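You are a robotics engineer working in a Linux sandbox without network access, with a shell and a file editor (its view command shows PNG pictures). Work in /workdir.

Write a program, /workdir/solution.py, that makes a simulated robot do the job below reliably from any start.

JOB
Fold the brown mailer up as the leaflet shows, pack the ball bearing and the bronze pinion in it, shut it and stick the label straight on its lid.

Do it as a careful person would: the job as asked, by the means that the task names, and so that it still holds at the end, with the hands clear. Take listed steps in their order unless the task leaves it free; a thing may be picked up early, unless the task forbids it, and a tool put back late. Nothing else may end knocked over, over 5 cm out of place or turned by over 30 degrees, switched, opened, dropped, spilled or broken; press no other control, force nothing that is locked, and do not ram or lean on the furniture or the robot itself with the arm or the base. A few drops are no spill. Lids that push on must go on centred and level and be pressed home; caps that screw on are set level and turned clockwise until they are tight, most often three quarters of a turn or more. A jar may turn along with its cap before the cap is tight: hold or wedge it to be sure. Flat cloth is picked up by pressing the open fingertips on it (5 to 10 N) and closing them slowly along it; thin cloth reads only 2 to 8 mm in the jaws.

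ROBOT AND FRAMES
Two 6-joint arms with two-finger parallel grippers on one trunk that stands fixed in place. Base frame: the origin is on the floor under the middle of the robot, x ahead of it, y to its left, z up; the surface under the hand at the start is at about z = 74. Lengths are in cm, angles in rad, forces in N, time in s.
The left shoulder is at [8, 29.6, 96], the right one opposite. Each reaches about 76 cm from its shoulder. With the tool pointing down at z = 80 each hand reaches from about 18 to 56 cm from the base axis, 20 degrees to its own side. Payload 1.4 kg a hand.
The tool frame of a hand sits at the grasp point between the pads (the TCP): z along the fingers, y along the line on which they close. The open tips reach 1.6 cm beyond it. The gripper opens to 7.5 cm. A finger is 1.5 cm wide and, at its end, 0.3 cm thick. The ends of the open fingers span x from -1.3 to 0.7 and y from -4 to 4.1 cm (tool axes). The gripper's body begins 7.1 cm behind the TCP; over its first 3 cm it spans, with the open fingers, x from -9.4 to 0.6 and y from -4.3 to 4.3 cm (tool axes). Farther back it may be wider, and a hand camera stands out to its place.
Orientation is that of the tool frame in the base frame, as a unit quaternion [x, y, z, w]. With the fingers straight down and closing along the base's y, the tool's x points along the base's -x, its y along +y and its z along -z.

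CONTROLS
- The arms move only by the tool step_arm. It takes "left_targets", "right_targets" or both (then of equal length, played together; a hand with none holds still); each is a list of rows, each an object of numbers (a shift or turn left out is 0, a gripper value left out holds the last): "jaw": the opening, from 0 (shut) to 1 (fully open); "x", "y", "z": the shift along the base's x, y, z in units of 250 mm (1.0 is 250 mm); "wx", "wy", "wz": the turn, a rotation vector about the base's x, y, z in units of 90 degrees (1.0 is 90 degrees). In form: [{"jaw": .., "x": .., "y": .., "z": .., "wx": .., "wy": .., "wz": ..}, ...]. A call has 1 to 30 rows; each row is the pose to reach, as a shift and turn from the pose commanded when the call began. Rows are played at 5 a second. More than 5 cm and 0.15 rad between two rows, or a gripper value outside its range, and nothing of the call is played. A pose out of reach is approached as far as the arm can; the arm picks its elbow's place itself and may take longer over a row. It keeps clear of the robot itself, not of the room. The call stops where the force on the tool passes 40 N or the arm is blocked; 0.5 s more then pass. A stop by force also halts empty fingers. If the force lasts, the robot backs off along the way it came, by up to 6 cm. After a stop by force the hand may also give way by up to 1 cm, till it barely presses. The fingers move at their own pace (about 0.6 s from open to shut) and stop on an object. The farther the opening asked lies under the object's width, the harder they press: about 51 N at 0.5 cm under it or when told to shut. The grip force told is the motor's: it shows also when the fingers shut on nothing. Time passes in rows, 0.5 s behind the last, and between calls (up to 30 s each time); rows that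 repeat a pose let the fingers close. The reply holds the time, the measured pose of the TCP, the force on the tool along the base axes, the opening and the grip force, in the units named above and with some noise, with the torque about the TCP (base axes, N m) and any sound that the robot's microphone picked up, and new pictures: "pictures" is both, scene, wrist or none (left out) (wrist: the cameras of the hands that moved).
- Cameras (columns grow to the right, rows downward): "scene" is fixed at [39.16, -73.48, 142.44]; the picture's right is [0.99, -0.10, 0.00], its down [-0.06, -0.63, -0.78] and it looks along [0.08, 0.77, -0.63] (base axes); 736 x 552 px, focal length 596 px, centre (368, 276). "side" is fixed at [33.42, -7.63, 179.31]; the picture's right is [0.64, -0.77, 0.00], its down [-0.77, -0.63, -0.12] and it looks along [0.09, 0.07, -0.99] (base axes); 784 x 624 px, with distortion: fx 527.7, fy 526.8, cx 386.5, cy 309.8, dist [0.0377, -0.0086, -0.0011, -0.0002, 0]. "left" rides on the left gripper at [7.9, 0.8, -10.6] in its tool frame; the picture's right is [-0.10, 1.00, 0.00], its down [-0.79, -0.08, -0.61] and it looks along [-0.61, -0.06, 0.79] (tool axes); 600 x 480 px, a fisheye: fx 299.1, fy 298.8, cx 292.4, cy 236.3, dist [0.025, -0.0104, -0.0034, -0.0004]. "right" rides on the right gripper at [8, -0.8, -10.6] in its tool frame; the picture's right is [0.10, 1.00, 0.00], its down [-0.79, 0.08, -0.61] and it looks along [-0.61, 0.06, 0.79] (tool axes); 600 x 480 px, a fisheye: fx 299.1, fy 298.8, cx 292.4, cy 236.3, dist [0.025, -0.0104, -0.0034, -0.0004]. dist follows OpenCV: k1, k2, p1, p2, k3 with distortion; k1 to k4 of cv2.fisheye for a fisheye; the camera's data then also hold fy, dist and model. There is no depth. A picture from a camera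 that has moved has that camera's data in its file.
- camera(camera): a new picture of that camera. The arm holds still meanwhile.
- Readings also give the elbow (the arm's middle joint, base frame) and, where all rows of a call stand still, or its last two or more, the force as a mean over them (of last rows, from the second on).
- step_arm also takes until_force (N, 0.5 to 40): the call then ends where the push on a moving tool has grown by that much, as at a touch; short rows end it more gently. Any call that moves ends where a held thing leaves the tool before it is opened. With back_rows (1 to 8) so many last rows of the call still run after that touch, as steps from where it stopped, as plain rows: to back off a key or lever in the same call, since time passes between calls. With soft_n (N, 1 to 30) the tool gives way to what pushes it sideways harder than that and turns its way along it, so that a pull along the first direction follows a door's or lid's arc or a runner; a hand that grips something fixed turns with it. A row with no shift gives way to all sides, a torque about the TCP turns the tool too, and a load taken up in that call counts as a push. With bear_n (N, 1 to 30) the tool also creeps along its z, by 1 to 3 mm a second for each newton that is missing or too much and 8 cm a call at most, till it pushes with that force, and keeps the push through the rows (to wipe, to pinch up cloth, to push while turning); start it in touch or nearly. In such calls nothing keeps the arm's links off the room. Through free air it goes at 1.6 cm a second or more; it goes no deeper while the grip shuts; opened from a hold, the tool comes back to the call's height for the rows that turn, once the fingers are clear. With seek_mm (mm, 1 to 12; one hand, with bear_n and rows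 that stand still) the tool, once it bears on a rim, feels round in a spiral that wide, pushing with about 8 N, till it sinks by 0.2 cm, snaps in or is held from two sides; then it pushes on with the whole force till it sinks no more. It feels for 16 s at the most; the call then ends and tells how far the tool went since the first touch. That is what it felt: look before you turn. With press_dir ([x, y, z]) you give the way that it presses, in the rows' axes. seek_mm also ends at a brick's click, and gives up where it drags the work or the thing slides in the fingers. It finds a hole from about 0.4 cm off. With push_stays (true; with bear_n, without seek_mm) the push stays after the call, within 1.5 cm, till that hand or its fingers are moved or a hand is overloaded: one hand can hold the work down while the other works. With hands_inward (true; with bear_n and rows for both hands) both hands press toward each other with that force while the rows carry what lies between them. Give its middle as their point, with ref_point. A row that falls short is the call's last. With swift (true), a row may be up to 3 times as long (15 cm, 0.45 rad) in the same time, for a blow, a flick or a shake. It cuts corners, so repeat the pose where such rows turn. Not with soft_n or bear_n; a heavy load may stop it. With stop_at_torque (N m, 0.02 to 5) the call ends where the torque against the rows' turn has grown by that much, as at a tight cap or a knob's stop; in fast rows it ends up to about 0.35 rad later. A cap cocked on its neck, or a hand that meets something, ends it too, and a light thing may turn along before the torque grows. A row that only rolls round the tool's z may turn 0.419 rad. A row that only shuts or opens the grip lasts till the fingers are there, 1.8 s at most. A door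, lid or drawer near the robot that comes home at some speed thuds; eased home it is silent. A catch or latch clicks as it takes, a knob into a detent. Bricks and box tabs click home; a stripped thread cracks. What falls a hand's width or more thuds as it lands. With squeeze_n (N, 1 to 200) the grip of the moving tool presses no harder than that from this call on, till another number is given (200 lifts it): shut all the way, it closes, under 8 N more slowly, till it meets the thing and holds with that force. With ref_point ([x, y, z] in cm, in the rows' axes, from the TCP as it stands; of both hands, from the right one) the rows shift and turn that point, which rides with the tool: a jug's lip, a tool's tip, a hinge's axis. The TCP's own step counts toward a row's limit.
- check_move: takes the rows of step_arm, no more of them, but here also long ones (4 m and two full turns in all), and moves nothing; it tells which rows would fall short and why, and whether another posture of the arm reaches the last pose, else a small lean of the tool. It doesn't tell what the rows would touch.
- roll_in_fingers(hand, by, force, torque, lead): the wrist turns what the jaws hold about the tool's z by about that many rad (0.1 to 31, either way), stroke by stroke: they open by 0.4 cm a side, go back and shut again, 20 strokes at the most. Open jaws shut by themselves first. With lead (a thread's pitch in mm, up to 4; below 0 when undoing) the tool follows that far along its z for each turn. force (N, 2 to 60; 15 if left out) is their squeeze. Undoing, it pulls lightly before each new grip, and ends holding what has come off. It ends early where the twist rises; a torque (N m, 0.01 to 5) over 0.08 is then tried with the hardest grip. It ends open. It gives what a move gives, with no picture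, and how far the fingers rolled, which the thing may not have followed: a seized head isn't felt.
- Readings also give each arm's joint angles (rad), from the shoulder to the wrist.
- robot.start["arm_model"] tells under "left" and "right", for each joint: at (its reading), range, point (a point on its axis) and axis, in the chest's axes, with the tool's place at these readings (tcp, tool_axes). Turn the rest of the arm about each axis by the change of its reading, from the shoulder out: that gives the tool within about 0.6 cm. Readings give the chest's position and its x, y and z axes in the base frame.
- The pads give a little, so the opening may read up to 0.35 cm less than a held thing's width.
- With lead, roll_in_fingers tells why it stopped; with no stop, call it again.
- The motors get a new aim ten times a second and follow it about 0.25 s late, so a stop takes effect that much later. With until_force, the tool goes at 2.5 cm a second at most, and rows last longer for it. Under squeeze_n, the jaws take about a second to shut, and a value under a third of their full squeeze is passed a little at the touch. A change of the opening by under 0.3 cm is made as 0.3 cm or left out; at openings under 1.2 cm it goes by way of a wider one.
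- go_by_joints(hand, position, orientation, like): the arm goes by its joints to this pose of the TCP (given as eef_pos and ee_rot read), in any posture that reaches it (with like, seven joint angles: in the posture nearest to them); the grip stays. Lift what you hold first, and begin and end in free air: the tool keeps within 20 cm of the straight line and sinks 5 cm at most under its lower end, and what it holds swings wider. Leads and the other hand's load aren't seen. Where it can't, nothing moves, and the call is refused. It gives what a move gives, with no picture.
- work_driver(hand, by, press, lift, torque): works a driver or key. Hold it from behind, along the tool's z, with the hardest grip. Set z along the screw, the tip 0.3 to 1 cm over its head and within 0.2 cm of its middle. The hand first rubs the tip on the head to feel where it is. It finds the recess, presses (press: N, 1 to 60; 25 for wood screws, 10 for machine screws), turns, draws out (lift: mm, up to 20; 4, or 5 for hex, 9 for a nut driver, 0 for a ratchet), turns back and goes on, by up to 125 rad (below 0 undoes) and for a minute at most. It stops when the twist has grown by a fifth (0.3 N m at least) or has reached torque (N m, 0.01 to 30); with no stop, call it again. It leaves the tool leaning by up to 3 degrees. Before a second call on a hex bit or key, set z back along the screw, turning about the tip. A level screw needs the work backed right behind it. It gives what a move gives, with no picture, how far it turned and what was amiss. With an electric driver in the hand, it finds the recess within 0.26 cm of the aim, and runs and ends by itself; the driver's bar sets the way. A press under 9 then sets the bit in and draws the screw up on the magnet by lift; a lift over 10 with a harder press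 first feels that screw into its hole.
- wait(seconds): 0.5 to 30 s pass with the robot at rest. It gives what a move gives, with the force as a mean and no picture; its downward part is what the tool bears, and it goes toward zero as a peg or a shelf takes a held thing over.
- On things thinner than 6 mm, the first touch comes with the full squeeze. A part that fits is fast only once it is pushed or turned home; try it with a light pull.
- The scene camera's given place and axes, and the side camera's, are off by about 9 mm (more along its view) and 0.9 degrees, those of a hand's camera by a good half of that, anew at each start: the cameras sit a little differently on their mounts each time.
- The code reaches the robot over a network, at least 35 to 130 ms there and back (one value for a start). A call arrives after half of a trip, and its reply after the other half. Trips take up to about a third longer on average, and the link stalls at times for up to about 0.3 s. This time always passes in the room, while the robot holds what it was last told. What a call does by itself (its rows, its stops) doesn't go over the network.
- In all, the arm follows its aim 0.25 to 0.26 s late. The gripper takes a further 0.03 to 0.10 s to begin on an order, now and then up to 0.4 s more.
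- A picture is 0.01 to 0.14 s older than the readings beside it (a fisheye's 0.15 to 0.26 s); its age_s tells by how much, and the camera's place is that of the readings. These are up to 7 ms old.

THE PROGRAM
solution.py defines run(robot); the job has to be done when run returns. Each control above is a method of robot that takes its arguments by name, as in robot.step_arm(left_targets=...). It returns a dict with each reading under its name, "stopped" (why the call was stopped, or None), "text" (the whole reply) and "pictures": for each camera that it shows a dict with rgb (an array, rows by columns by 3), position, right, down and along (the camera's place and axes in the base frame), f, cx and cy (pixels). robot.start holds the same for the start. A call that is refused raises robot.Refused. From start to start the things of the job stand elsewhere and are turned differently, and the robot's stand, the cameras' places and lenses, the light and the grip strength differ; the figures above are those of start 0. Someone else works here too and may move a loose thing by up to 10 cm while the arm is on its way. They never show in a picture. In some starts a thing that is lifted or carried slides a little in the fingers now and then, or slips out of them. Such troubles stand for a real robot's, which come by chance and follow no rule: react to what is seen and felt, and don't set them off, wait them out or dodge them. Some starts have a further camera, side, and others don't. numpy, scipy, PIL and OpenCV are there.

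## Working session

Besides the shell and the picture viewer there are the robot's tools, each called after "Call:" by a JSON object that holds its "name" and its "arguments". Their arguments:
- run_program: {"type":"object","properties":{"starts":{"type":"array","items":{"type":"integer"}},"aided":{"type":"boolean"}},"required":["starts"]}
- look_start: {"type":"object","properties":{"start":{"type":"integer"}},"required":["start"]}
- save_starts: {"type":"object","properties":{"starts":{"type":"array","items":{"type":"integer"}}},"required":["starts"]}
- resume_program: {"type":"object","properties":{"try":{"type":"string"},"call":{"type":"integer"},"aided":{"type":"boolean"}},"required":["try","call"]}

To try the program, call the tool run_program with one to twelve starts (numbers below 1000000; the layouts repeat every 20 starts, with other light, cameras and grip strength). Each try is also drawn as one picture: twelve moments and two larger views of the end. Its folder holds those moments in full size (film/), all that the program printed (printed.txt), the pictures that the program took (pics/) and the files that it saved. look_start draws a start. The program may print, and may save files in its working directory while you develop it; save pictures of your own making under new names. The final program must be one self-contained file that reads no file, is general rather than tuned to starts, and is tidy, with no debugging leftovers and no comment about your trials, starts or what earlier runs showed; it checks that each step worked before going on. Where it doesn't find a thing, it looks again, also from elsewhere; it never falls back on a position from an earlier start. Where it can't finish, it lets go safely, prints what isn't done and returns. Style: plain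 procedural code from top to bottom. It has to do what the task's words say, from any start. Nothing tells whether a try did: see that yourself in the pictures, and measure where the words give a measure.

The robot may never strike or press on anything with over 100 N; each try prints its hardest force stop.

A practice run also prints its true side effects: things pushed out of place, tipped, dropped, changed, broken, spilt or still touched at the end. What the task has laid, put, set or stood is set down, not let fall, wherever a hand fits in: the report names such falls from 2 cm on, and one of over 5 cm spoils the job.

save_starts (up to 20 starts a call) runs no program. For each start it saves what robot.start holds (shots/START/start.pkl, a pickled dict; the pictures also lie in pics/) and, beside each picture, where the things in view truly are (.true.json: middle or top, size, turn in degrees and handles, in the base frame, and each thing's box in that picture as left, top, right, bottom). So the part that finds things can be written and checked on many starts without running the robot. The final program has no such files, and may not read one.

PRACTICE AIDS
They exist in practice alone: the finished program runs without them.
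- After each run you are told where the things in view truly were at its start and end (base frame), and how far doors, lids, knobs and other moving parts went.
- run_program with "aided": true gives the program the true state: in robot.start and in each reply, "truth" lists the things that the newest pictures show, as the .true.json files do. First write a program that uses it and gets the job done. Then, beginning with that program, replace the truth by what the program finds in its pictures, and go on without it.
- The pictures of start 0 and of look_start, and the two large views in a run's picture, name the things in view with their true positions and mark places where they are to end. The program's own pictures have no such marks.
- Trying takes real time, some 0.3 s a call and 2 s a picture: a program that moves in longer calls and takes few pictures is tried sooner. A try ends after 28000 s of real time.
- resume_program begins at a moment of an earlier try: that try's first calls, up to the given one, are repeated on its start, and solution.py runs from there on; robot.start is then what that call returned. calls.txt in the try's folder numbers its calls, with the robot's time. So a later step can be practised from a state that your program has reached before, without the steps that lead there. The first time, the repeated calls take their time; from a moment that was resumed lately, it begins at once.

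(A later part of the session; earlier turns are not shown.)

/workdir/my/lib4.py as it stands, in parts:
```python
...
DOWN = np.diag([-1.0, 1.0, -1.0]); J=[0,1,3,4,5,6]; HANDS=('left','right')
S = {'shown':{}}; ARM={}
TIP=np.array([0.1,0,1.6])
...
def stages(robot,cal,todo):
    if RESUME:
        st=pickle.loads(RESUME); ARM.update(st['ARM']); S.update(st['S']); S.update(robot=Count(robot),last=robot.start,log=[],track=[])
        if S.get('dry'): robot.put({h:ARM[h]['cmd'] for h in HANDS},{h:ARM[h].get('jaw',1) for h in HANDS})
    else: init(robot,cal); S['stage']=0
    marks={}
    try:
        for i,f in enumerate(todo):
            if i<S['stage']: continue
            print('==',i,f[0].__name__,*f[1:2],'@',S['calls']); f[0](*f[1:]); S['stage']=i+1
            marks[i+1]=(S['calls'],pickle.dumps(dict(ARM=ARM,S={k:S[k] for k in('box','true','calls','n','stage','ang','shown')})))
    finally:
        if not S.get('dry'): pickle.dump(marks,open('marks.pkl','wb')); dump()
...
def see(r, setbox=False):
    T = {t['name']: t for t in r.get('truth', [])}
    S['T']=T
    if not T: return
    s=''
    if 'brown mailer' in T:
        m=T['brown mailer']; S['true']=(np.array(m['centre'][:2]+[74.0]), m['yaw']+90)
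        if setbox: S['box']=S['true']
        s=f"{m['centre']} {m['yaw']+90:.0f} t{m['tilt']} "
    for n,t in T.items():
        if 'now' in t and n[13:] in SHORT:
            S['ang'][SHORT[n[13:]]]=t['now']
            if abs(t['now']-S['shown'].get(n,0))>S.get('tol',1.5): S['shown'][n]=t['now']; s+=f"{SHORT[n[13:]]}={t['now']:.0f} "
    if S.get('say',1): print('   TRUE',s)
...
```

```bash
cd /workdir; cat my/st.py; cat my/mk.py; cat my/dry.py
```

```text
def drag(x,y,yaw,n=9,mu=.55):
    R=ori(-75,20,-75)
    def both(z,F=(0,0,0)): return dict(own=W(1,(0,9,z),R,F=F),other=W(-1,(0,9,z),R,F=F))
    G(1,**both(5)); G(1,**both(.3)); a=both(0,(0,0,-n)); G(1,**a,hold=1)
    S['box']=(np.array([x,y,74.]),yaw); b=both(0); path={}
    for h in a:
        d=b[h][0]-a[h][0]; F=d/np.linalg.norm(d)*mu*n+[0,0,-n]; path[h]=[(a[h][0],None,0,F),(b[h][0],b[h][1],0,F)]
    G(1,**path,step=.6,hold=1); G(1,**both(0)); G(1,**both(5),pictures='scene'); rebox()
def front():
    v=4.5; R=FR(60)
    G(1,W(1,(-12.6,v,6),R,1,-1),hold(-1,9.5,1.5)[0])
    G(1,[W(1,(-12.6,v,-1.5),R,1,-1),W(1,(-11.2,v,-1.5),R,1,-1)],hold(-1,9.5,1.5,25)[1:])
    def big(t,k=1):
        c,s=cs(t); f=k*np.interp(t,[0,8],[1.5,2]); return W(1,np.array([5.9-17.7*c,v,17.7*s])+R[:,2]*2,R,1,-1,(f*s+1.3*c,0,f*c-1.3*s))
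    G(1,[big(t) for t in np.arange(0,56,5)],hold=1,pictures='scene')
    G(1,[big(t,.3) for t in np.arange(50,-1,-5)]+[W(1,(-11.4,v,-1.5),R,1,-1)],hold=1)
    G(1,None,unhold(-1,9.5,1.5,4)+[W(-1,(1.3,1.5,4),ori(-90,38,-90))]+hold(-1,1.3,1.5,27),pictures='scene'); rebox()
    def arc(t,k=1):
        c,s=cs(t); R=FR(np.interp(t,[60,120],[60,80]),np.interp(t,[20,55],[0,28]))
        f=k*np.interp(t,[0,10,60,120,180],[3,5,5.5,4.5,4.5]); rad=k*np.interp(t,[0,40,90,130,180],[2,0,0,2,0])
        p=np.array([-5.9-6.1*c,v,6.1*s])+FR(60)[:,2]*np.interp(t,[0,60],[1.8,1.3]) if t<60 else (-5.9-4.8*c-.3*s,v,4.8*s+.15-.3*c)
        return W(1,p,R,1,-1,(f*s+rad*c,0,f*c-rad*s))
    G(1,[W(1,(-12.6,v,-1.5),R,1,-1),W(1,(-11.2,v,-1.5),R,1,-1)]+[arc(x) for x in np.arange(0,181,5)])
    G(1,arc(180,3.5),hold=3,pictures='scene')
    G(1,[arc(t,0) for t in np.arange(170,69,-10)]+[W(1,(-9,v,9),FR(85,25),0)],pictures='scene'); rebox()
def mix(t,T,V): return np.array([np.interp(t,T,x) for x in np.array(V,float).T])
def back():
    H=ori(-25,25,-25)
    def at(t,k=1,r1=None,slide=0):
        c,s=cs(t); n=np.array([-s,0,c]); R=ori(*mix(t,[13,45,75,100,112,148,160],[(-66,56,-75),(-76,54,-75),(-88,44,-72),(-105,34,-72),(-118,32,-78),(-125,22,-80),(-120,15,-80)]))
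        r,v,d,o=mix(t,[75,95,120],[(19.3,7.7,2.2,.8),(18.5,5,0,.5),(15,2,0,.4)])
        if r1: r,v,d,o=r1,np.interp(r1,[5,15],[-2,2]),0,.4
        return W(1,np.array([5.9+r*c,v,r*s+.15])+R[:,2]*d-n*o,R,0,0,(n-slide*np.array([c,0,s]))*k*np.interp(t,[10,30,130,160],[10,22,28,45])/r)
    def off(w,d): return (w[0]+rz(S['box'][1])@d,w[1],w[2])
    G(1,[W(1,(-2,14,14),ori(-40,30,20)),off(at(13),(0,4,5))],unhold(-1,1.3,1.5,10)+[W(-1,(1,19,9),H)])
    G(1,off(at(13),(0,4,-1.4)),hold(-1,1,19,25,H)); G(1,off(at(13),(0,0,-1.4)))
    G(1,[at(t) for t in range(15,121,5)])
    G(1,[at(122,1,r,.6) for r in np.arange(14.5,4.4,-1)],hold=1)
    G(1,[at(t,1,4.5) for t in range(125,163,3)])
    G(1,at(164,2.5,4.5),hold=2,pictures='scene')
    G(1,[at(t,.3,4.5) for t in range(155,119,-5)]+[at(t,0,r) for t,r in((115,8),(110,12),(100,16),(90,18))]+[at(t,0) for t in(80,75)]+[W(1,(11,12,20),ori(-80,35,-70))],pictures='scene')
PIN=FR(87,38)
def grip(k,z=3,jaw=0,n=0): return W(k,(-6.1,4,z),PIN,jaw,0,(0,0,-n))
def pinch(k):
    G(k,[W(k,(-4,14,13),ori(-10,20,50),.6),grip(k,9,.6)])
    G(k,grip(k,3,.6)); S['ramp']=0; G(k,grip(k),hold=4); S['ramp']=1; G(k,grip(k,3,0,12),quiet=0)
def unpinch(k):
    G(k,grip(k)); G(k,grip(k,3,.5),hold=3); G(k,[W(k,(-6.1,7.5,8.5),PIN,.5),W(k,(-4,16,14),PIN,.5)],pictures='scene'); rebox()
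def leaveflap(): G(-1,unhold(-1,1,19,8,ori(-25,25,-25)))
def backear(k):
    def at(a,f=1,z=1.6):
        c,s=cs(a); R=ori(*mix(a,[-30,0,30,55,80,105,135,163],[(-110,35,-85),(-88,42,-70),(-70,50,-60),(-55,50,-55),(-40,50,-45),(-25,50,-30),(-25,50,-30),(-12,48,-25)]))
        return W(k,(6.05-4.4*s+.5*c,9+4.4*c+.5*s,z),R,0,0,np.array([-c,-s,0])*f*np.interp(a,[-30,30,160],[0,1.2,2]))
    R=ori(-105,30,-85)
    G(k,[W(k,(11,16,12),R),W(k,(11.5,13,1.6),R)]); G(k,[at(a) for a in range(-30,61,10)])
    G(k,[at(a) for a in range(70,166,10)]+[at(164)],hold=1,pictures='both',quiet=0)
    G(k,[at(a,0) for a in range(150,59,-15)]+[W(k,(1,14,9),ori(-40,35,-20))],pictures='scene')
def frontear(k):
    R=FR(88,35); z=3.2
    def at(u,v,f=(0,0,0)): return W(k,(u,v,z),R,max(0,u+7.0)/7.5,1,f)
    G(k,[W(k,(-10.5,10,9),R),at(-10.5,10)])
    G(k,[at(-9,11,(1,1,0)),at(-7,12,(1.5,0,0)),at(-5,12,(1.5,0,0)),at(-3.3,11.3,(1,-1,0)),at(-2.7,9.5,(0,-1.5,0)),at(-2.7,6,(-.5,-1.5,0))],step=.7,hold=1)
    G(k,[at(-4.5,6),W(k,(-5.55,6,z),R,.19)],step=.5,hold=3,pictures='both',quiet=0)
    G(k,[at(-4.5,6),at(-2.7,6),at(-2.7,9),at(-2.7,11)],step=1,hold=1); G(k,W(k,(-2.7,11,9),R,.55,1),pictures='scene')
def test():
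    R=ori(-115,38,-75)
    def at(t): c,s=cs(t); return W(1,(5.9+9*c+.4*s,5,9*s-.4*c),R,0,0,np.array([-s,0,c])*np.interp(t,[70,100],[0,1.3]))
    G(1,[W(1,(0,22,14),ori(-70,30,-30)),W(1,(17,20,14),R),W(1,(14,5,14),R),at(55)])
    for top in (80,95,115):
        G(1,[at(t) for t in range(60,top+1,5)],hold=1,pictures='scene'); G(1,[at(t) for t in range(top,59,-5)],hold=1,pictures='scene')
EAR=ori(0,32,0)
def ears(k):
    R=ori(0,40,0)
    G(k,[W(k,(0,10,10),R,.5),W(k,(3.6,9.2,4),R,.5)]); G(k,W(k,(3.6,9.2,4),R,0),hold=5,squeeze_n=12)
    G(k,[W(k,(2.6,9,3),R,0,0,(-.7,0,-1)),W(k,(1.8,9,1.8),R,0,0,(-1,0,-5))],step=.5,hold=1)
    G(k,W(k,(1.8,9,1.8),R,.3),hold=2); G(k,W(k,(.6,9,1.8),EAR,.3),pictures='scene')
    G(k,W(k,(.6,9,1.8),EAR,0),hold=5,squeeze_n=200,pictures='scene',quiet=0)
def wall(k,held,HR,u=-1.5):
    def R(lean): return rx(-lean)@ori(0,25,0)
    def rise(t,f=1):
        c,s=cs(t); lean=45; r,d,o=mix(t,[45,75],[(12.7,2,.9),(11,0,.45)]); n=np.array([0,-s,c])
        return W(k,np.array([u,9.33+r*c,.14+r*s])+R(lean)[:,2]*d-n*o,R(lean),0,0,n*f*np.interp(t,[0,90],[8,19])/r)
    def roll(t):
        c,s=cs(t); h=np.array([u,9.33-.67*cs(t/2)[1],6.25+.67*cs(t/2)[0]]); n=np.array([0,-c,-s]); r=4.5
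        p=h+r*np.array([0,-s,c])-.25*n; lean=np.interp(t,[0,60,110,155],[45,30,22,0]); w=(np.interp(t,[70,100],[10.6,9.5])-p[1])/cs(lean)[0]
        F=mix(t,[0,30,60,90,120,150,180],[(0,-3,0),(0,-3,-1.7),(0,-2.2,-3.2),(0,-1.5,-4),(0,-2,-3.3),(0,-3,-2),(0,-3,0)])
        return W(k,p,R(lean),max(0,w)/7.5,-1,F)
    up=W(-k,np.add(held,(0,0,1.2)),rx(-6)@HR)
    G(k,[W(k,(u,24,12),R(30)),W(k,(u,25,1.2),R(45))],up); G(k,W(k,(u,20.3,1),R(45)),pictures='scene')
    G(k,[rise(t) for t in (12,15,20)],W(-k,np.add(held,(0,0,.2)),HR),pictures='scene')
    G(k,[rise(t) for t in range(25,91,5)],hold=1,pictures='scene',quiet=0)
    G(k,[roll(t) for t in range(0,91,6)],hold=1,pictures='scene',quiet=0)
    G(k,[roll(t) for t in range(95,156,5)],hold=1,pictures='scene',quiet=0)
WALL=ori(0,25,0)
def click(k,u=-1.5):
    G(k,W(k,(u,7.9,.5),WALL,.42,0,(0,0,-5)),hold=2,step=.5); S['ramp']=0
    G(k,W(k,(u,8.6,.5),WALL,0,0,(0,0,-1)),hold=4,pictures='scene',quiet=0,squeeze_n=200)
def press(k):
    rebox(); R=ori(0,50,0); d=R@np.array([.5,0,-8.3])
    def at(z,jaw,n): F=np.array([0,0,-n]); return W(k,(2.5,9,z),R,jaw,0,F,np.cross(d,F))
    G(k,W(k,(-1.5,9,.8),WALL,.17),hold=2); G(k,[W(k,(0,9,2),ori(0,35,0),.17),at(2.1,.17,0),at(1.5,.17,3)],hold=1)
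    for _ in range(3):
        G(k,at(1.5,0,3),hold=4,squeeze_n=20); G(k,at(1.3,0,15),hold=1)
        r=G(k,at(1.3,.2,15),hold=4,pictures='scene',quiet=0,squeeze_n=200); G(k,at(1.5,.2,3))
        if 'click' in r.get('heard','') or S.get('dry'): break
    G(k,at(2.3,.25,0),pictures='scene'); S['ramp']=1
HELD=(-1,9,2.5)
def take(k):
    rebox(); G(k,W(k,HELD,WALL,.25)); G(k,W(k,HELD,WALL,0),hold=4,quiet=0)
    G(k,None,W(-k,(.6,9,1.8),EAR,.3),hold=3); G(k,None,[W(-k,(-1,9,9),EAR,.3),W(-k,(-1.5,16,12),EAR,0)],pictures='scene'); rebox()
def leave():
    G(1,W(1,HELD,WALL,.3),hold=2); G(1,[W(1,(-1,9,9),WALL,.3),W(1,(-2,16,14),WALL,1)],[W(-1,(-1,9,9),WALL,.3),W(-1,(-4,18,16),WALL,.3)],pictures='scene'); rebox()
def pack(name,u,v,tilt,dia,kg):
    c=np.array(S['T'][name]['centre']) if name in S['T'] else np.array([50,35,76.]); R=ori(np.degrees(np.arctan2(c[1]-29.6,c[0]-8)),tilt); p=np.r_[c[:2],75.6]; F=(0,0,9.8*kg); S['ramp']=0
    go(left=[(p+[0,0,9],R,1),(p+[0,0,3],R,1)],quiet=1); go(left=(p,R,1),step=1,hold=1,quiet=1); go(left=(p,R,0),hold=3,squeeze_n=200)
    R2=ori(0,tilt)
    go(left=[(p+[0,0,3],R,0,F),(B(-1,17,9),R,0,F),W(1,(-1,v+2,9.5),R2,0,0,F),W(1,(u,v,8),R2,0,0,F)],pictures='both',quiet=1); rebox()
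    G(1,[W(1,(u,v,1.5),R2,0,0,F),W(1,(u,v,.7),R2,0,0,(0,0,-2))],step=1,hold=1,quiet=0); j=(dia+.6)/7.5
    G(1,W(1,(u,v,.7),R2,j),hold=3); G(1,W(1,(u-.5,v*.8,9),R2,j),step=2,pictures='both'); S['ramp']=1; rebox()
    print([(n,tobox(np.array(t['centre'])).round(1)) for n,t in S['T'].items() if n in('ball bearing','bronze pinion')])
def L(s,v,n=0,B=86): c,z=cs(B); return np.array([5.9+(6.06+s)*c-n*z,v,.14+(6.06+s)*z+n*c])
def front_hold(k):
    G(k,[W(k,(-6,12,14),ori(-10,25,50),.5),W(k,(-6.1,1,9),PIN,.5)]); G(k,W(k,(-6.1,1,3),PIN,.5)); S['ramp']=0
    G(k,W(k,(-6.1,1,3),PIN),hold=4); S['ramp']=1; G(k,W(k,(-6.1,1,3),PIN,0,0,(0,0,-12)),quiet=0)
def front_free(k):
    G(k,W(k,(-6.1,1,3),PIN)); G(k,W(k,(-6.1,1,3),PIN,.4),hold=3); G(k,[W(k,(-6.1,3,9),PIN,.4),W(k,(-5,16,14),PIN,.4)],pictures='scene'); rebox()
def wing(k,tilt,deep):
    R=ry(4)@ori(-90,tilt,0)
    def at(t,f=1):
        c,s=cs(t); r=np.interp(t,[90,150],[3.4,deep]); n=r*s-.3*c
        return W(k,L(4.2,8.23+r*c+.3*s,n),R,max(0,n+.8)/7.5,-1,np.array([-c,-s,0])*f*14/r*np.interp(t,[-10,10],[0,1]))
    G(k,[W(k,(0,20,14),ori(-50,40,0)),W(k,L(6,17,-1.5),R),W(k,L(4.2,12,-1.5),R)])
    G(k,[at(t) for t in range(-20,91,10)],hold=1,pictures='scene',quiet=0); G(k,[at(t) for t in range(100,141,10)],hold=1,pictures='scene',quiet=0)
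    G(k,[at(155,.5),W(k,L(4.2,8.23-deep,.45),R,(.3+.3*deep)/7.5)],hold=4,pictures='both',quiet=0)
    G(k,[at(t,0) for t in (150,130,110,90,70)],hold=1); G(k,W(k,L(5,15,3),R,.55,-1),pictures='scene'); rebox()
LIDGRIP=ry(4)@ori(-90,62,0)
def lid_hold(k):
    G(k,[W(k,(1,20,16),ori(-50,40,0),.5),W(k,L(7,16),LIDGRIP,.5),W(k,L(6.5,7.8),LIDGRIP,.5)]); S['ramp']=0; G(k,W(k,L(6.5,7.8),LIDGRIP),hold=4,quiet=0); S['ramp']=1
def tuck(k,top=105):
    R=ry(4)@ori(-90,45,0); path=[]; other=[]
    G(k,[W(k,L(17,12,-1.5),R),W(k,L(15.6,1,-1.5),R)])
    def at(t,f=1):
        c,s=cs(t); F=np.array([-c,0,-s])*f*21/4.3*np.interp(t,[-10,10],[0,1]); p=L(11.44+4.3*c+.4*s,1,4.3*s-.4*c); h=L(6.5,7.8)
        return W(k,p,R,0,0,F),W(-k,h,LIDGRIP,0,0,(-F[0],0,0),(0,-.7*np.cross(p-h,F)[1],0))
    for T,f in((range(-10,41,10),1),(range(50,top+6,5),1),(range(top,29,-15),0)):
        G(k,*map(list,zip(*[at(t,f) for t in T])),hold=1,pictures='scene',quiet=0)
    G(k,[W(k,L(16,12,4),R),W(k,(-3,18,18),ori(-30,35,20))],W(-k,L(6.5,7.8),LIDGRIP),pictures='scene')
def lid_free(k):
    G(k,W(k,L(6.5,7.8),LIDGRIP,.4),hold=3); G(k,W(k,L(7,16),LIDGRIP,.4),pictures='scene'); rebox()
def run(robot):
    S['ramp']=1
    stages(robot,CAL2,[(drag,37.2,3.5,0),(front,),(back,),(leaveflap,),(pinch,-1),(backear,1),(frontear,1),(swap,),(backear,-1),(frontear,-1),(ears,-1),(unpinch,1),(wall,1,(.6,9,1.8),EAR),(click,1),(press,1),(take,1),(wall,-1,HELD,WALL),(click,-1),(press,-1),
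     (leave,),(pack,'ball bearing',2.2,2.1,33,5.2,.13),(pack,'bronze pinion',-2.1,-2.1,20,5.5,.28),
     (front_hold,1),(wing,-1,45,3.2),(front_free,1),(lid_hold,1),(tuck,-1),(lid_free,1),(front_hold,-1),(wing,1,68,2.4),(front_free,-1)][:END])
END=22
def swap(): G(1,W(1,(-4,16,14),PIN,.6)); unpinch(-1); pinch(1)
#!/usr/bin/env python3
"""mk.py START [RUN STAGE]: builds solution.py from lib4.py + st.py (resuming before STAGE of RUN) and dry-runs it"""
import sys,glob,pickle,subprocess
res=None
if len(sys.argv)>2:
    d=glob.glob('/workdir/runs/%03d_*'%int(sys.argv[2]))[0]; n,res=pickle.load(open(d+'/marks.pkl','rb'))[int(sys.argv[3])]; print('resume',d.split('/')[-1],'call',n)
open('/workdir/solution.py','w').write('RESUME=%r\n'%res+open('/workdir/my/lib4.py').read()+open('/workdir/my/st.py').read())
o=subprocess.run(['python3','/workdir/my/dry.py',sys.argv[1]],capture_output=True,text=True,cwd='/tmp')
print('\n'.join([l for l in o.stdout.split('\n') if '!!' in l][:14]),o.stderr[-600:])
"""dry run of solution.py against a robot that goes exactly where it is told"""
import sys,pickle,json,glob,numpy as np,importlib.util
from scipy.spatial.transform import Rotation as Rot
sys.path.insert(0,'/workdir/my'); import kin,geo
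class Fake:
    class Refused(Exception): pass
    def __init__(s,n):
        s.start=pickle.load(open(f'/workdir/shots/{n}/start.pkl','rb')); s.A=kin.load(s.start)
        s.start['truth']=[t for f in glob.glob(f'/workdir/shots/{n}/pics/*.true.json') for t in json.load(open(f))['things']]
        s.q={h:np.array(s.start[h+'_joint angles'])[kin.J] for h in s.A}; s.t=0; s.jaw={h:1 for h in s.A}
    def put(s,q,j): s.q=dict(q); s.jaw=dict(j)
    def reply(s):
        r={k:v for k,v in s.start.items() if k not in('truth','arm_model')}; r['pictures']={}
        for h in s.A: r[h+'_joint angles']=list(np.insert(s.q[h],2,0))
        return r
    def step_arm(s,**k):
        s.t+=1; hs=[h for h in s.A if h+'_targets' in k]; P0={h:kin.fk(s.A[h],s.q[h]) for h in hs}; last={h:np.zeros(6) for h in hs}; bad={}
        for i in range(len(k[hs[0]+'_targets'])):
            for h in hs:
                row=k[h+'_targets'][i]; s.jaw[h]=row.get('jaw',s.jaw[h])
                x=np.array([row[a] for a in('x','y','z','wx','wy','wz')])*np.r_[[25]*3,[np.pi/2]*3]
                if np.linalg.norm(x[:3]-last[h][:3])>5 or (Rot.from_rotvec(x[3:])*Rot.from_rotvec(last[h][3:]).inv()).magnitude()>.15: print('!! row too long',s.t,x-last[h])
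                last[h]=x; s.q[h],e=kin.ik(s.A[h],P0[h][0]+x[:3],Rot.from_rotvec(x[3:]).as_matrix()@P0[h][1],s.q[h])
                if e>.3: bad[h+' range']=(-e,i,np.degrees(s.q[h]).round())
            if i%2 and i<len(k[hs[0]+'_targets'])-1: continue
            D={h:geo.parts(h,s.q[h],s.jaw[h],s.A[h]) for h in s.A}
            for h in hs:
                x=geo.platform(D[h])
                if x[0]<2.2 and x[0]<bad.get(h+' platform',(9,))[0]: bad[h+' platform']=(round(x[0],1),i,x[1])
                for n,v in D[h].items():
                    if n[0]!='f' and v[:,2].min()<70: bad[h+' table']=(round(v[:,2].min()-74,1),i,n)
            x=geo.between(D['left'],D['right'])
            if x[0]<1.5 and x[0]<bad.get('arms',(9,))[0]: bad['arms']=(round(x[0],1),i,*x[1:])
        for n,v in bad.items(): print('!! call',m.S['calls'],n,*v)
        return s.reply()
    def camera(s,**k): return dict(pictures={},truth=[])
    def wait(s,**k): return s.reply()
spec=importlib.util.spec_from_file_location('sol','/workdir/solution.py'); m=importlib.util.module_from_spec(spec); spec.loader.exec_module(m)
m.dump=lambda:None; m.S['dry']=1
m.run(Fake(int(sys.argv[1])))
```

```bash
cd /workdir; python3 - <<'E'
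s=open('my/lib4.py').read()
s=s.replace("    S['T']=T\n","    S['T'].update(T)\n").replace("S = {'shown':{}}","S = {'shown':{},'T':{}}").replace("'stage','ang','shown')","'stage','ang','shown','T')")
open('my/lib4.py','w').write(s)
s=open('my/st.py').read()
s=s.replace("np.array([50,35,76.])","np.array([45.4 if kg<.2 else 55.4,35.2,76.])").replace("END=22","END=99")
open('my/st.py','w').write(s)
E
python3 my/mk.py 2 42 14; cat my/geo.py; cat my/srch.py; cat my/t15.py
```

```text
resume 042_start2 call 71
 
"""offline clearance model of the arms"""
from kin import *
from scipy.spatial import cKDTree
def boxpts(lo,hi,s=1.0):
    g=np.stack(np.meshgrid(*[np.linspace(a,b,max(2,int(round((b-a)/s))+1)) for a,b in zip(lo,hi)]),-1).reshape(-1,3)
    return g[((g==lo)|(g==hi)).any(1)]
def cyl(a,b,r,s=1.3):
    a=np.array(a,float);b=np.array(b,float); d=b-a; L=np.linalg.norm(d); d/=L; x=np.cross(d,[.3,.5,.81]); x/=np.linalg.norm(x); y=np.cross(d,x)
    t=np.linspace(0,2*np.pi,int(6.3*r/s)+3)[:-1]; ring=np.cos(t)[:,None]*x+np.sin(t)[:,None]*y
    return np.concatenate([a+d*k+r*ring for k in np.linspace(0,L,int(L/s)+2)]+[e+ring*r*.5 for e in(a,b)])
def finger(jaw,side):
    P=[]
    for z in np.r_[np.arange(1.6,-4.7,-.4),-4.7,-6]:
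        x0=np.interp(z,[-6,-4.9,-4.5,-3.4,-1.6,.4,1.6],[-9.4,-9.4,-7.7,-5.7,-3.7,-1.7,-.45]); t=np.interp(z,[-4.7,-3.5,-2,-.5,1.6],[2.75,2.1,1.3,.6,.3])
        for x in np.linspace(x0,.65,int((.65-x0)/.6)+2):
            for y in (0,t): P.append((x,side*(3.75*jaw+y),z))
    return np.array(P)
def tool(h,jaw):
    k=1 if h=='left' else -1
    return dict(fm=finger(jaw,-1),fp=finger(jaw,1),plate=boxpts((-9.4,-4.3,-9.5),(.6,4.3,-6.5)),motor=cyl((-4.4,0,-9),(-4.4,0,-16),3),
      cam=np.r_[boxpts((7.6,.8*k-1.2,-12.9),(10,.8*k+1.2,-10.6)),np.linspace((0,0,-9),(8,.8*k,-11.7),8)])
TOOLS={}
def parts(h,q,jaw=0,a=None):
    p,R,P,X=fk(a or ARMS[h],q); key=(h,round(jaw,1))
    if key not in TOOLS: TOOLS[key]=tool(*key)
    D={k:v@R.T+p for k,v in TOOLS[key].items()}
    D['j5']=cyl(P[4]-X[4]*3,P[4]+X[4]*3,3); D['w']=cyl(P[3],P[4]-X[4]*4.5,2.5); D['j6']=cyl(P[5],P[5]+X[5]*4,3); D['j4']=cyl(P[3]-X[3]*3,P[3]+X[3]*3,3)
    u=P[3]-P[2]; u/=np.linalg.norm(u); n=np.cross(u,X[2]); n*=np.sign(n[2])
    D['fore']=cyl(P[2]+u*4+n*5,P[3]-u*3,2.8,2)
    return D
def platform(D):
    return min((np.linalg.norm(np.maximum(np.c_[v[:,0]-15,v[:,2]-84],0),axis=1).min(),k) for k,v in D.items())
def between(A,Bb):
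    names=np.concatenate([[k]*len(v) for k,v in Bb.items()]); t=cKDTree(np.concatenate(list(Bb.values()))); best=(99,'','')
    for k,v in A.items():
        d,i=t.query(v,distance_upper_bound=12); j=d.argmin()
        if d[j]<best[0]: best=(d[j],k,names[i[j]])
    return best
from geo import *
import vis
def cloud(ang,box=(37,0,0),skip=()):
    T=vis.frames(box,ang); P=[];N=[]
    g=np.stack(np.meshgrid(np.arange(-12,29.1,.6),np.arange(-22,22.1,.6)),-1).reshape(-1,2)
    for i,n in enumerate(vis.NAMES):
        if n in skip: continue
        q=np.r_[g[vis.inside(vis.PANELS[n][3],g)],vis.PTS[vis.OWN==i]]; P.append(np.c_[q,0*q[:,0]]@T[n][0].T+T[n][1]); N+=[n]*len(q)
    return cKDTree(np.concatenate(P)),np.array(N)
MIR=np.diag([1.,-1,1]); TIP=np.array([.1,0,1.6])
def place(h,p,R,jaw=0,side=0,x0=37):
    p=np.array(p,float)-R[:,1]*side*3.75*jaw
    if h=='right': p,R=MIR@p,MIR@R@MIR
    p=p+[x0,0,74]; a=ARMS[h]; q0=a['at'].copy(); q0[0]=.7 if h=='left' else -.7; q0[5]=0; q0[4]=1.57
    q,e=ik(a,p-R@TIP,R,q0)
    return q,e,parts(h,q,jaw,a)
def clear(D,C,fingers=None):
    out=[]
    for k,v in D.items():
        if k in('fm','fp'):
            if fingers is None: continue
            v=v[np.linalg.norm(v-v[:6].mean(0),axis=1)>fingers]
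        d,i=C[0].query(v,distance_upper_bound=8); j=d.argmin(); out.append((min(d[j],8),k+'-'+(C[1][i[j]] if d[j]<8 else '')))
        if k not in('fm','fp'): out.append((np.where(v[:,0]>27,v[:,2]-74,9).min(),k+'-table'))
    x=platform(D); out.append((x[0]-1.5,x[1]+'-platform'))
    return min(out)
def rate(R,steps,fingers=None):
    """steps: (p,jaw,side,cloud,other parts or None), for the left hand"""
    w=(9,'')
    for p,jaw,side,C,O in steps:
        q,e,D=place('left',p,R,jaw,side); m=np.degrees(np.abs(q-ARMS['left']['rng'].T).min())
        if e>.1: return (-1,'reach')
        w=min(w,clear(D,C,fingers),(m/4,'joint'))
        if O is not None: x=between(D,O); w=min(w,(x[0]-.5,x[1]+'-other '+x[2]))
        if w[0]<.5: break
    return w
def search(steps,az,tilt,roll,n=6,fingers=None,ok=lambda R:True):
    res=sorted(((rate(ori(a,t,r),steps,fingers),a,t,r) for a in az for t in tilt for r in roll if ok(ori(a,t,r))),reverse=True)
    for w,*o in res[:n]: print(o,round(w[0],1),w[1])
def cs(t): return np.cos(np.radians(t)),np.sin(np.radians(t))
def show(steps,fingers=None,h='left'):
    """steps: (tag,p,R,jaw,side,cloud,other)"""
    for tag,p,R,jaw,side,C,O in steps:
        q,e,D=place(h,p,R,jaw,side); c=clear(D,C,fingers); x=between(D,O) if O is not None else (9,'','')
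        print(tag,np.round(p,1),'IK!'*int(e>.1),np.degrees(q).round().astype(int),round(c[0],1),c[1],'|',round(x[0],1),*x[1:])
def best(p,jaw,side,C,O,az,tilt,roll,n=5,fingers=2):
    res=sorted(((rate(ori(a,t,r),[(p,jaw,side,C,O)],fingers),a,t,r) for a in az for t in tilt for r in roll),reverse=True)
    print(*[f'{o} {w[0]:.1f} {w[1]};' for w,*o in res[:n]])
def feeder(D,v0=19,u0=2):
    return min((np.linalg.norm(np.maximum(np.c_[37+u0-v[:,0],v0-v[:,1],v[:,2]-81.7],0),axis=1).min(),k+'-feeder') for k,v in D.items())
def score(p,R,jaw,side,C,O,fingers,fd):
    q,e,D=place('left',p,R,jaw,side)
    if e>.1: return (-1,'reach')
    w=min(clear(D,C,fingers),(np.degrees(np.abs(q-ARMS['left']['rng'].T).min())/5,'joint'))
    if fd: w=min(w,feeder(D,26,3),feeder(D,21.5,14))
    if O is not None and w[0]>.4: x=between(D,O); w=min(w,(x[0]-.7,x[1]+'-other '+x[2]))
    return w
def plan(steps,grid,fingers=2,fd=True,smooth=1/60,cap=1.6,make=lambda o:ori(*o)):
    """steps: (tag,p,jaw,side,cloud,other); best chain of orientations"""
    import multiprocessing as mp
    global job
    Rs=[make(o) for o in grid]
    def job(i): return [score(s[1],R,*s[2:],fingers,fd) for s in [steps[i]] for R in Rs]
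    job.__qualname__='job'
    with mp.Pool(2) as P: sc=P.map(job,range(len(steps)),1)
    Q=Rot.from_matrix(Rs).as_quat(); d=np.degrees(2*np.arccos(np.clip(np.abs(Q@Q.T),0,1)))
    cost=[np.array([(cap-min(w[0],cap))**2+5*(w[0]<.5) for w in s]) for s in sc]; c=cost[0]; back=[]
    for k in cost[1:]: T=c[:,None]+(d*smooth)**2; back.append(T.argmin(0)); c=T.min(0)+k
    j=[c.argmin()]
    for b in back[::-1]: j.append(b[j[-1]])
    for s,w,i in zip(steps,sc,j[::-1]): print(s[0],np.round(s[1],1),grid[i],round(w[i][0],1),w[i][1])
import itertools
def grid(*a): return list(itertools.product(*a))
def FR(t,phi=0): return ori(0,90-t,90)@ry(-phi)
from srch import *
A=dict(F=86,B=85,lfe=90,rfe=90,lbe=90,rbe=90,lo=90,lt=90,li=90,ro=90,rt=90,ri=90)
import srch
X0,Y0=37.5,3
def place(h,p,R,jaw=0,side=0):
    p=np.array(p,float)-R[:,1]*side*3.75*jaw
    if h=='right': p,R=MIR@p,MIR@R@MIR
    p=p+[X0,Y0,74]; a=ARMS[h]; q0=a['at'].copy(); q0[0]=.7 if h=='left' else -.7; q0[5]=0; q0[4]=1.57
    q,e=ik(a,p-R@TIP,R,q0)
    return q,e,parts(h,q,jaw,a)
srch.place=place
def C(**k): return cloud({**A,**k},(X0,Y0,0))
def L(s,v,n=0,B=85): c,z=cs(B); return np.array([5.9+(6.06+s)*c-n*z,v,.14+(6.06+s)*z+n*c])
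if __name__=='__main__':
    c=C()
    show([(f'pack{az} {t}',(0,v,z),ori(az,t,0),.82,0,c,None) for az,t in((-90,20),(-90,28),(-78,22)) for v in(3.6,-3.2) for z in(1.5,)],fingers=0)
    print('holder'); R=ry(5)@ori(-90,57,0)
    show([('h',L(6.5,8),R,.3,0,c,None)],fingers=9,h='right'); show([('h',L(6.5,8),R,.3,0,c,None)],fingers=9,h='left')
    O=place('right',L(6.5,8),R)[2]
    for tilt in (30,45,57):
        print('tuck',tilt); st=[]
        for t in (0,45,90,135,172):
            cc,ss=cs(t); n=4.3*ss-.4*cc; st.append((t,L(11.44+4.3*cc+.4*ss,3,n),ry(5)@ori(-90,tilt,0),max(0,n+.7)/7.5,-1,C(tuck=t),O))
        show(st,fingers=2)
    for h,o in(('left','right'),('right','left')):
      O=place(o,(-6.1,4,3),FR(87,38))[2]
      for tilt in (45,57):
        print('wing',h,tilt); st=[]
        for t in (0,45,90,135,172):
            cc,ss=cs(t); n=3.4*ss-.4*cc; st.append((t,L(4.2,8.23+3.4*cc+.4*ss,n),ry(5)@ori(-90,tilt,0),max(0,n+.7)/7.5,-1,C(tuck=100,**{h[0]+'w':t}),O))
        show(st,fingers=2,h=h)
```

```bash
cd /workdir; sed -i 's/END=99/END=22/' my/st.py; python3 my/mk.py 2 42 14
```

```text
resume 042_start2 call 71
 
```

Call:
{"name": "resume_program", "arguments": {"try": "042_start2", "call": 71, "aided": true}}

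```text
start 2: the program ran to its end; ended at 282 s after 50 calls; force stops 0; side effects: none; picture: runs/044_start2/film.png
truly, at the start (base frame, cm): brown mailer middle [43.0, -0.7, 74.1], turned -83.0 degrees; ball bearing middle [45.4, 35.4, 76.0], turned -93.0 degrees; brown mailer inside top [43.4, -0.7, 74.3], turned -83.0 degrees; bronze pinion middle [55.4, 35.0, 76.0], turned -93.0 degrees; label middle [47.3, -33.3, 81.5], turned -70.0 degrees; brown mailer right front ear middle [35.6, -13.3, 74.1], turned to -0.0 degrees (shut 90.0, open 0.0); brown mailer front wall middle [34.1, -1.8, 74.1], turned to 0.0 degrees (shut 90.0, open 0.0); brown mailer right outer wall middle [44.4, -13.0, 74.1], turned to -0.0 degrees (shut 90.0, open 0.0); brown mailer right wall top middle [44.8, -16.4, 74.1], turned to 0.0 degrees (shut 90.0, open 0.0); brown mailer right inner wall middle [45.2, -19.7, 74.1], turned to 0.0 degrees (shut 90.0, open 0.0); brown mailer left front ear middle [32.9, 9.8, 74.1], turned to -0.0 degrees (shut 90.0, open 0.0); brown mailer right back ear middle [53.1, -11.2, 74.1], turned to 0.0 degrees (shut 90.0, open 0.0); brown mailer back wall middle [51.9, 0.3, 74.1], turned to -0.0 degrees (shut 90.0, open 0.0); brown mailer left outer wall middle [41.5, 11.6, 74.1], turned to -0.0 degrees (shut 90.0, open 0.0); label feeder middle [51.5, -31.7, 77.7], turned -70.0 degrees; brown mailer left wall top middle [41.1, 15.0, 74.1], turned to 0.0 degrees (shut 90.0, open 0.0)
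truly, at the end (base frame, cm): brown mailer middle [39.2, 4.5, 74.1], turned -104.0 degrees; ball bearing middle [43.0, 6.8, 75.1], turned -119.0 degrees; brown mailer inside top [39.6, 4.4, 74.3], turned -104.0 degrees; bronze pinion middle [36.4, 3.4, 75.1], turned -113.0 degrees; label middle [47.3, -33.3, 81.5], turned -70.0 degrees; brown mailer front wall middle [33.5, 5.9, 77.2], turned to 90.3 degrees (shut 90.0, open 0.0); brown mailer right wall top middle [37.0, -4.3, 80.2], turned to 90.9 degrees (shut 90.0, open 0.0); brown mailer lid middle [45.1, 3.0, 86.0], turned to -0.2 degrees (shut 90.0, open 0.0); brown mailer right inner wall middle [37.1, -3.9, 77.2], turned to 88.4 degrees (shut 90.0, open 0.0); brown mailer right outer wall middle [36.9, -4.6, 77.2], turned to 89.5 degrees (shut 90.0, open 0.0); brown mailer back wall middle [45.0, 3.0, 77.2], turned to 89.3 degrees (shut 90.0, open 0.0); brown mailer left wall top middle [41.4, 13.2, 80.3], turned to 89.9 degrees (shut 90.0, open 0.0); brown mailer left inner wall middle [41.3, 12.9, 77.3], turned to 89.4 degrees (shut 90.0, open 0.0); brown mailer right lid wing middle [42.5, -7.1, 86.1], turned to 0.1 degrees (shut 90.0, open 0.0); brown mailer left outer wall middle [41.5, 13.6, 77.2], turned to 89.5 degrees (shut 90.0, open 0.0); brown mailer tuck flap middle [45.2, 3.0, 94.4], turned to -0.0 degrees (shut 90.0, open 0.0)
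truly, parts that move: brown mailer right front ear turns from 90 (shut) to 0 (open) degrees: -0 at the start, -0 to 93.3 on the way, 89.5 at the end; brown mailer front wall turns from 90 (shut) to 0 (open) degrees: 0 at the start, 0 to 90.3 on the way, 90.3 at the end; brown mailer right outer wall turns from 90 (shut) to 0 (open) degrees: -0 at the start, -0 to 90.4 on the way, 89.5 at the end; brown mailer right wall top turns from 90 (shut) to 0 (open) degrees: 0 at the start, 0 to 99.2 on the way, 90.9 at the end; brown mailer right inner wall turns from 90 (shut) to 0 (open) degrees: 0 at the start, 0 to 109 on the way, 88.4 at the end; brown mailer left front ear turns from 90 (shut) to 0 (open) degrees: -0 at the start, -0 to 90 on the way, 89.5 at the end; brown mailer right back ear turns from 90 (shut) to 0 (open) degrees: 0 at the start, 0 to 92.7 on the way, 89.5 at the end; brown mailer back wall turns from 90 (shut) to 0 (open) degrees: -0 at the start, -0 to 89.3 on the way, 89.3 at the end
== 14 press 1 @ 71
76 l [2.5 9.  1.3] got [2.  9.  1.1] F [-2.5, 0.5, 18.8] 1.47 heard: click, click
   TRUE [37.0, 3.0, 74.2] -4 t0 li=88 rfe=88 lt=91 rbe=89 
   TRUE [37.0, 3.0, 74.2] -4 t0 
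== 15 take 1 @ 78
80 l [-1.   9.   2.5] got [-1.1  8.9  2.4] F [-0.6, 0.9, 0.1] 0.86
   TRUE [37.0, 3.1, 74.2] -4 t0 B=87 rfe=86 
== 16 wall -1 @ 82
   TRUE [36.8, 3.7, 75.8] -4 t4 
   TRUE [37.3, 3.5, 74.4] -3 t0 ri=7 rt=7 ro=13 
86 r [-1.5 -9.8 11.1] got [-1.6 -9.6 11.2] F [-1.3, -1.9, 0.1]
   TRUE [37.0, 3.6, 74.3] -4 t0 rfe=89 ro=84 
87 r [-1.5 -7.1  5.7] got [-1.9 -7.1  5.1] F [-2.1, -2.9, 2.3] 6.22
   TRUE [37.0, 3.7, 74.3] -4 t1 rt=82 ri=12 ro=88 
88 r [-1.5 -8.   2.4] got [-1.8 -7.2  2.6] F [-3.3, -3.6, 3.1] 2.94
   TRUE [37.1, 3.9, 74.3] -4 t1 lo=90 ri=51 ro=90 rt=99 lbe=90 
== 17 click -1 @ 88
90 r [-1.5 -8.6  0.5] got [-1.7 -8.4  0.4] F [0.6, 2.1, 0.2] 0.84
   TRUE [37.1, 3.6, 74.2] -4 t1 ri=109 rt=71 
== 18 press -1 @ 90
92 heard: click, click
95 r [ 2.5 -9.   1.3] got [ 2.2 -9.1  1.2] F [-1.5, 0.1, 17.8] 1.47
   TRUE [37.0, 3.4, 74.2] -4 t0 ri=89 rt=90 B=89 
99 r [ 2.5 -9.   1.3] got [ 2.2 -9.1  1.2] F [-1.5, 0.0, 17.3] 1.47
   TRUE [37.0, 3.4, 74.2] -4 t0 
103 r [ 2.5 -9.   1.3] got [ 2.3 -9.1  1.2] F [-1.4, -0.6, 17.6] 1.47
   TRUE [37.0, 3.4, 74.2] -4 t0 
   TRUE [37.0, 3.4, 74.2] -4 t0 F=89 
== 19 leave @ 105
   TRUE [37.0, 3.4, 74.1] -4 t0 
== 20 pack ball bearing @ 107
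110 l [ 6.1 32.5  1.6] got [ 6.  32.6  1.5] F [0.0, 0.4, 2.1] 5.1
   TRUE [37.1, 3.5, 74.2] -4 t0 
112 l [2.2 2.1 0.7] got [1.5 2.5 0.4] F [-2.2, 0.6, 4.6] 5.1
   TRUE [37.2, 3.5, 74.1] -4 t0 
[('ball bearing', array([1.9, 2.7, 1.1])), ('bronze pinion', array([16. , 32.6,  2. ]))]
== 21 pack bronze pinion @ 114
117 l [16.  32.6  1.6] got [15.8 32.7  1.5] F [0.3, -0.5, 2.3] 5.42
   TRUE [39.3, 4.4, 74.1] -14 t0 
119 l [-2.1 -2.1  0.7] got [-2.5 -2.   0.9] F [-4.6, 2.2, 6.1] 5.42
   TRUE [39.2, 4.5, 74.1] -14 t0 
[('ball bearing', array([3.1, 3.2, 1.1])), ('bronze pinion', array([-2.5, -1.7,  1.1]))]
```

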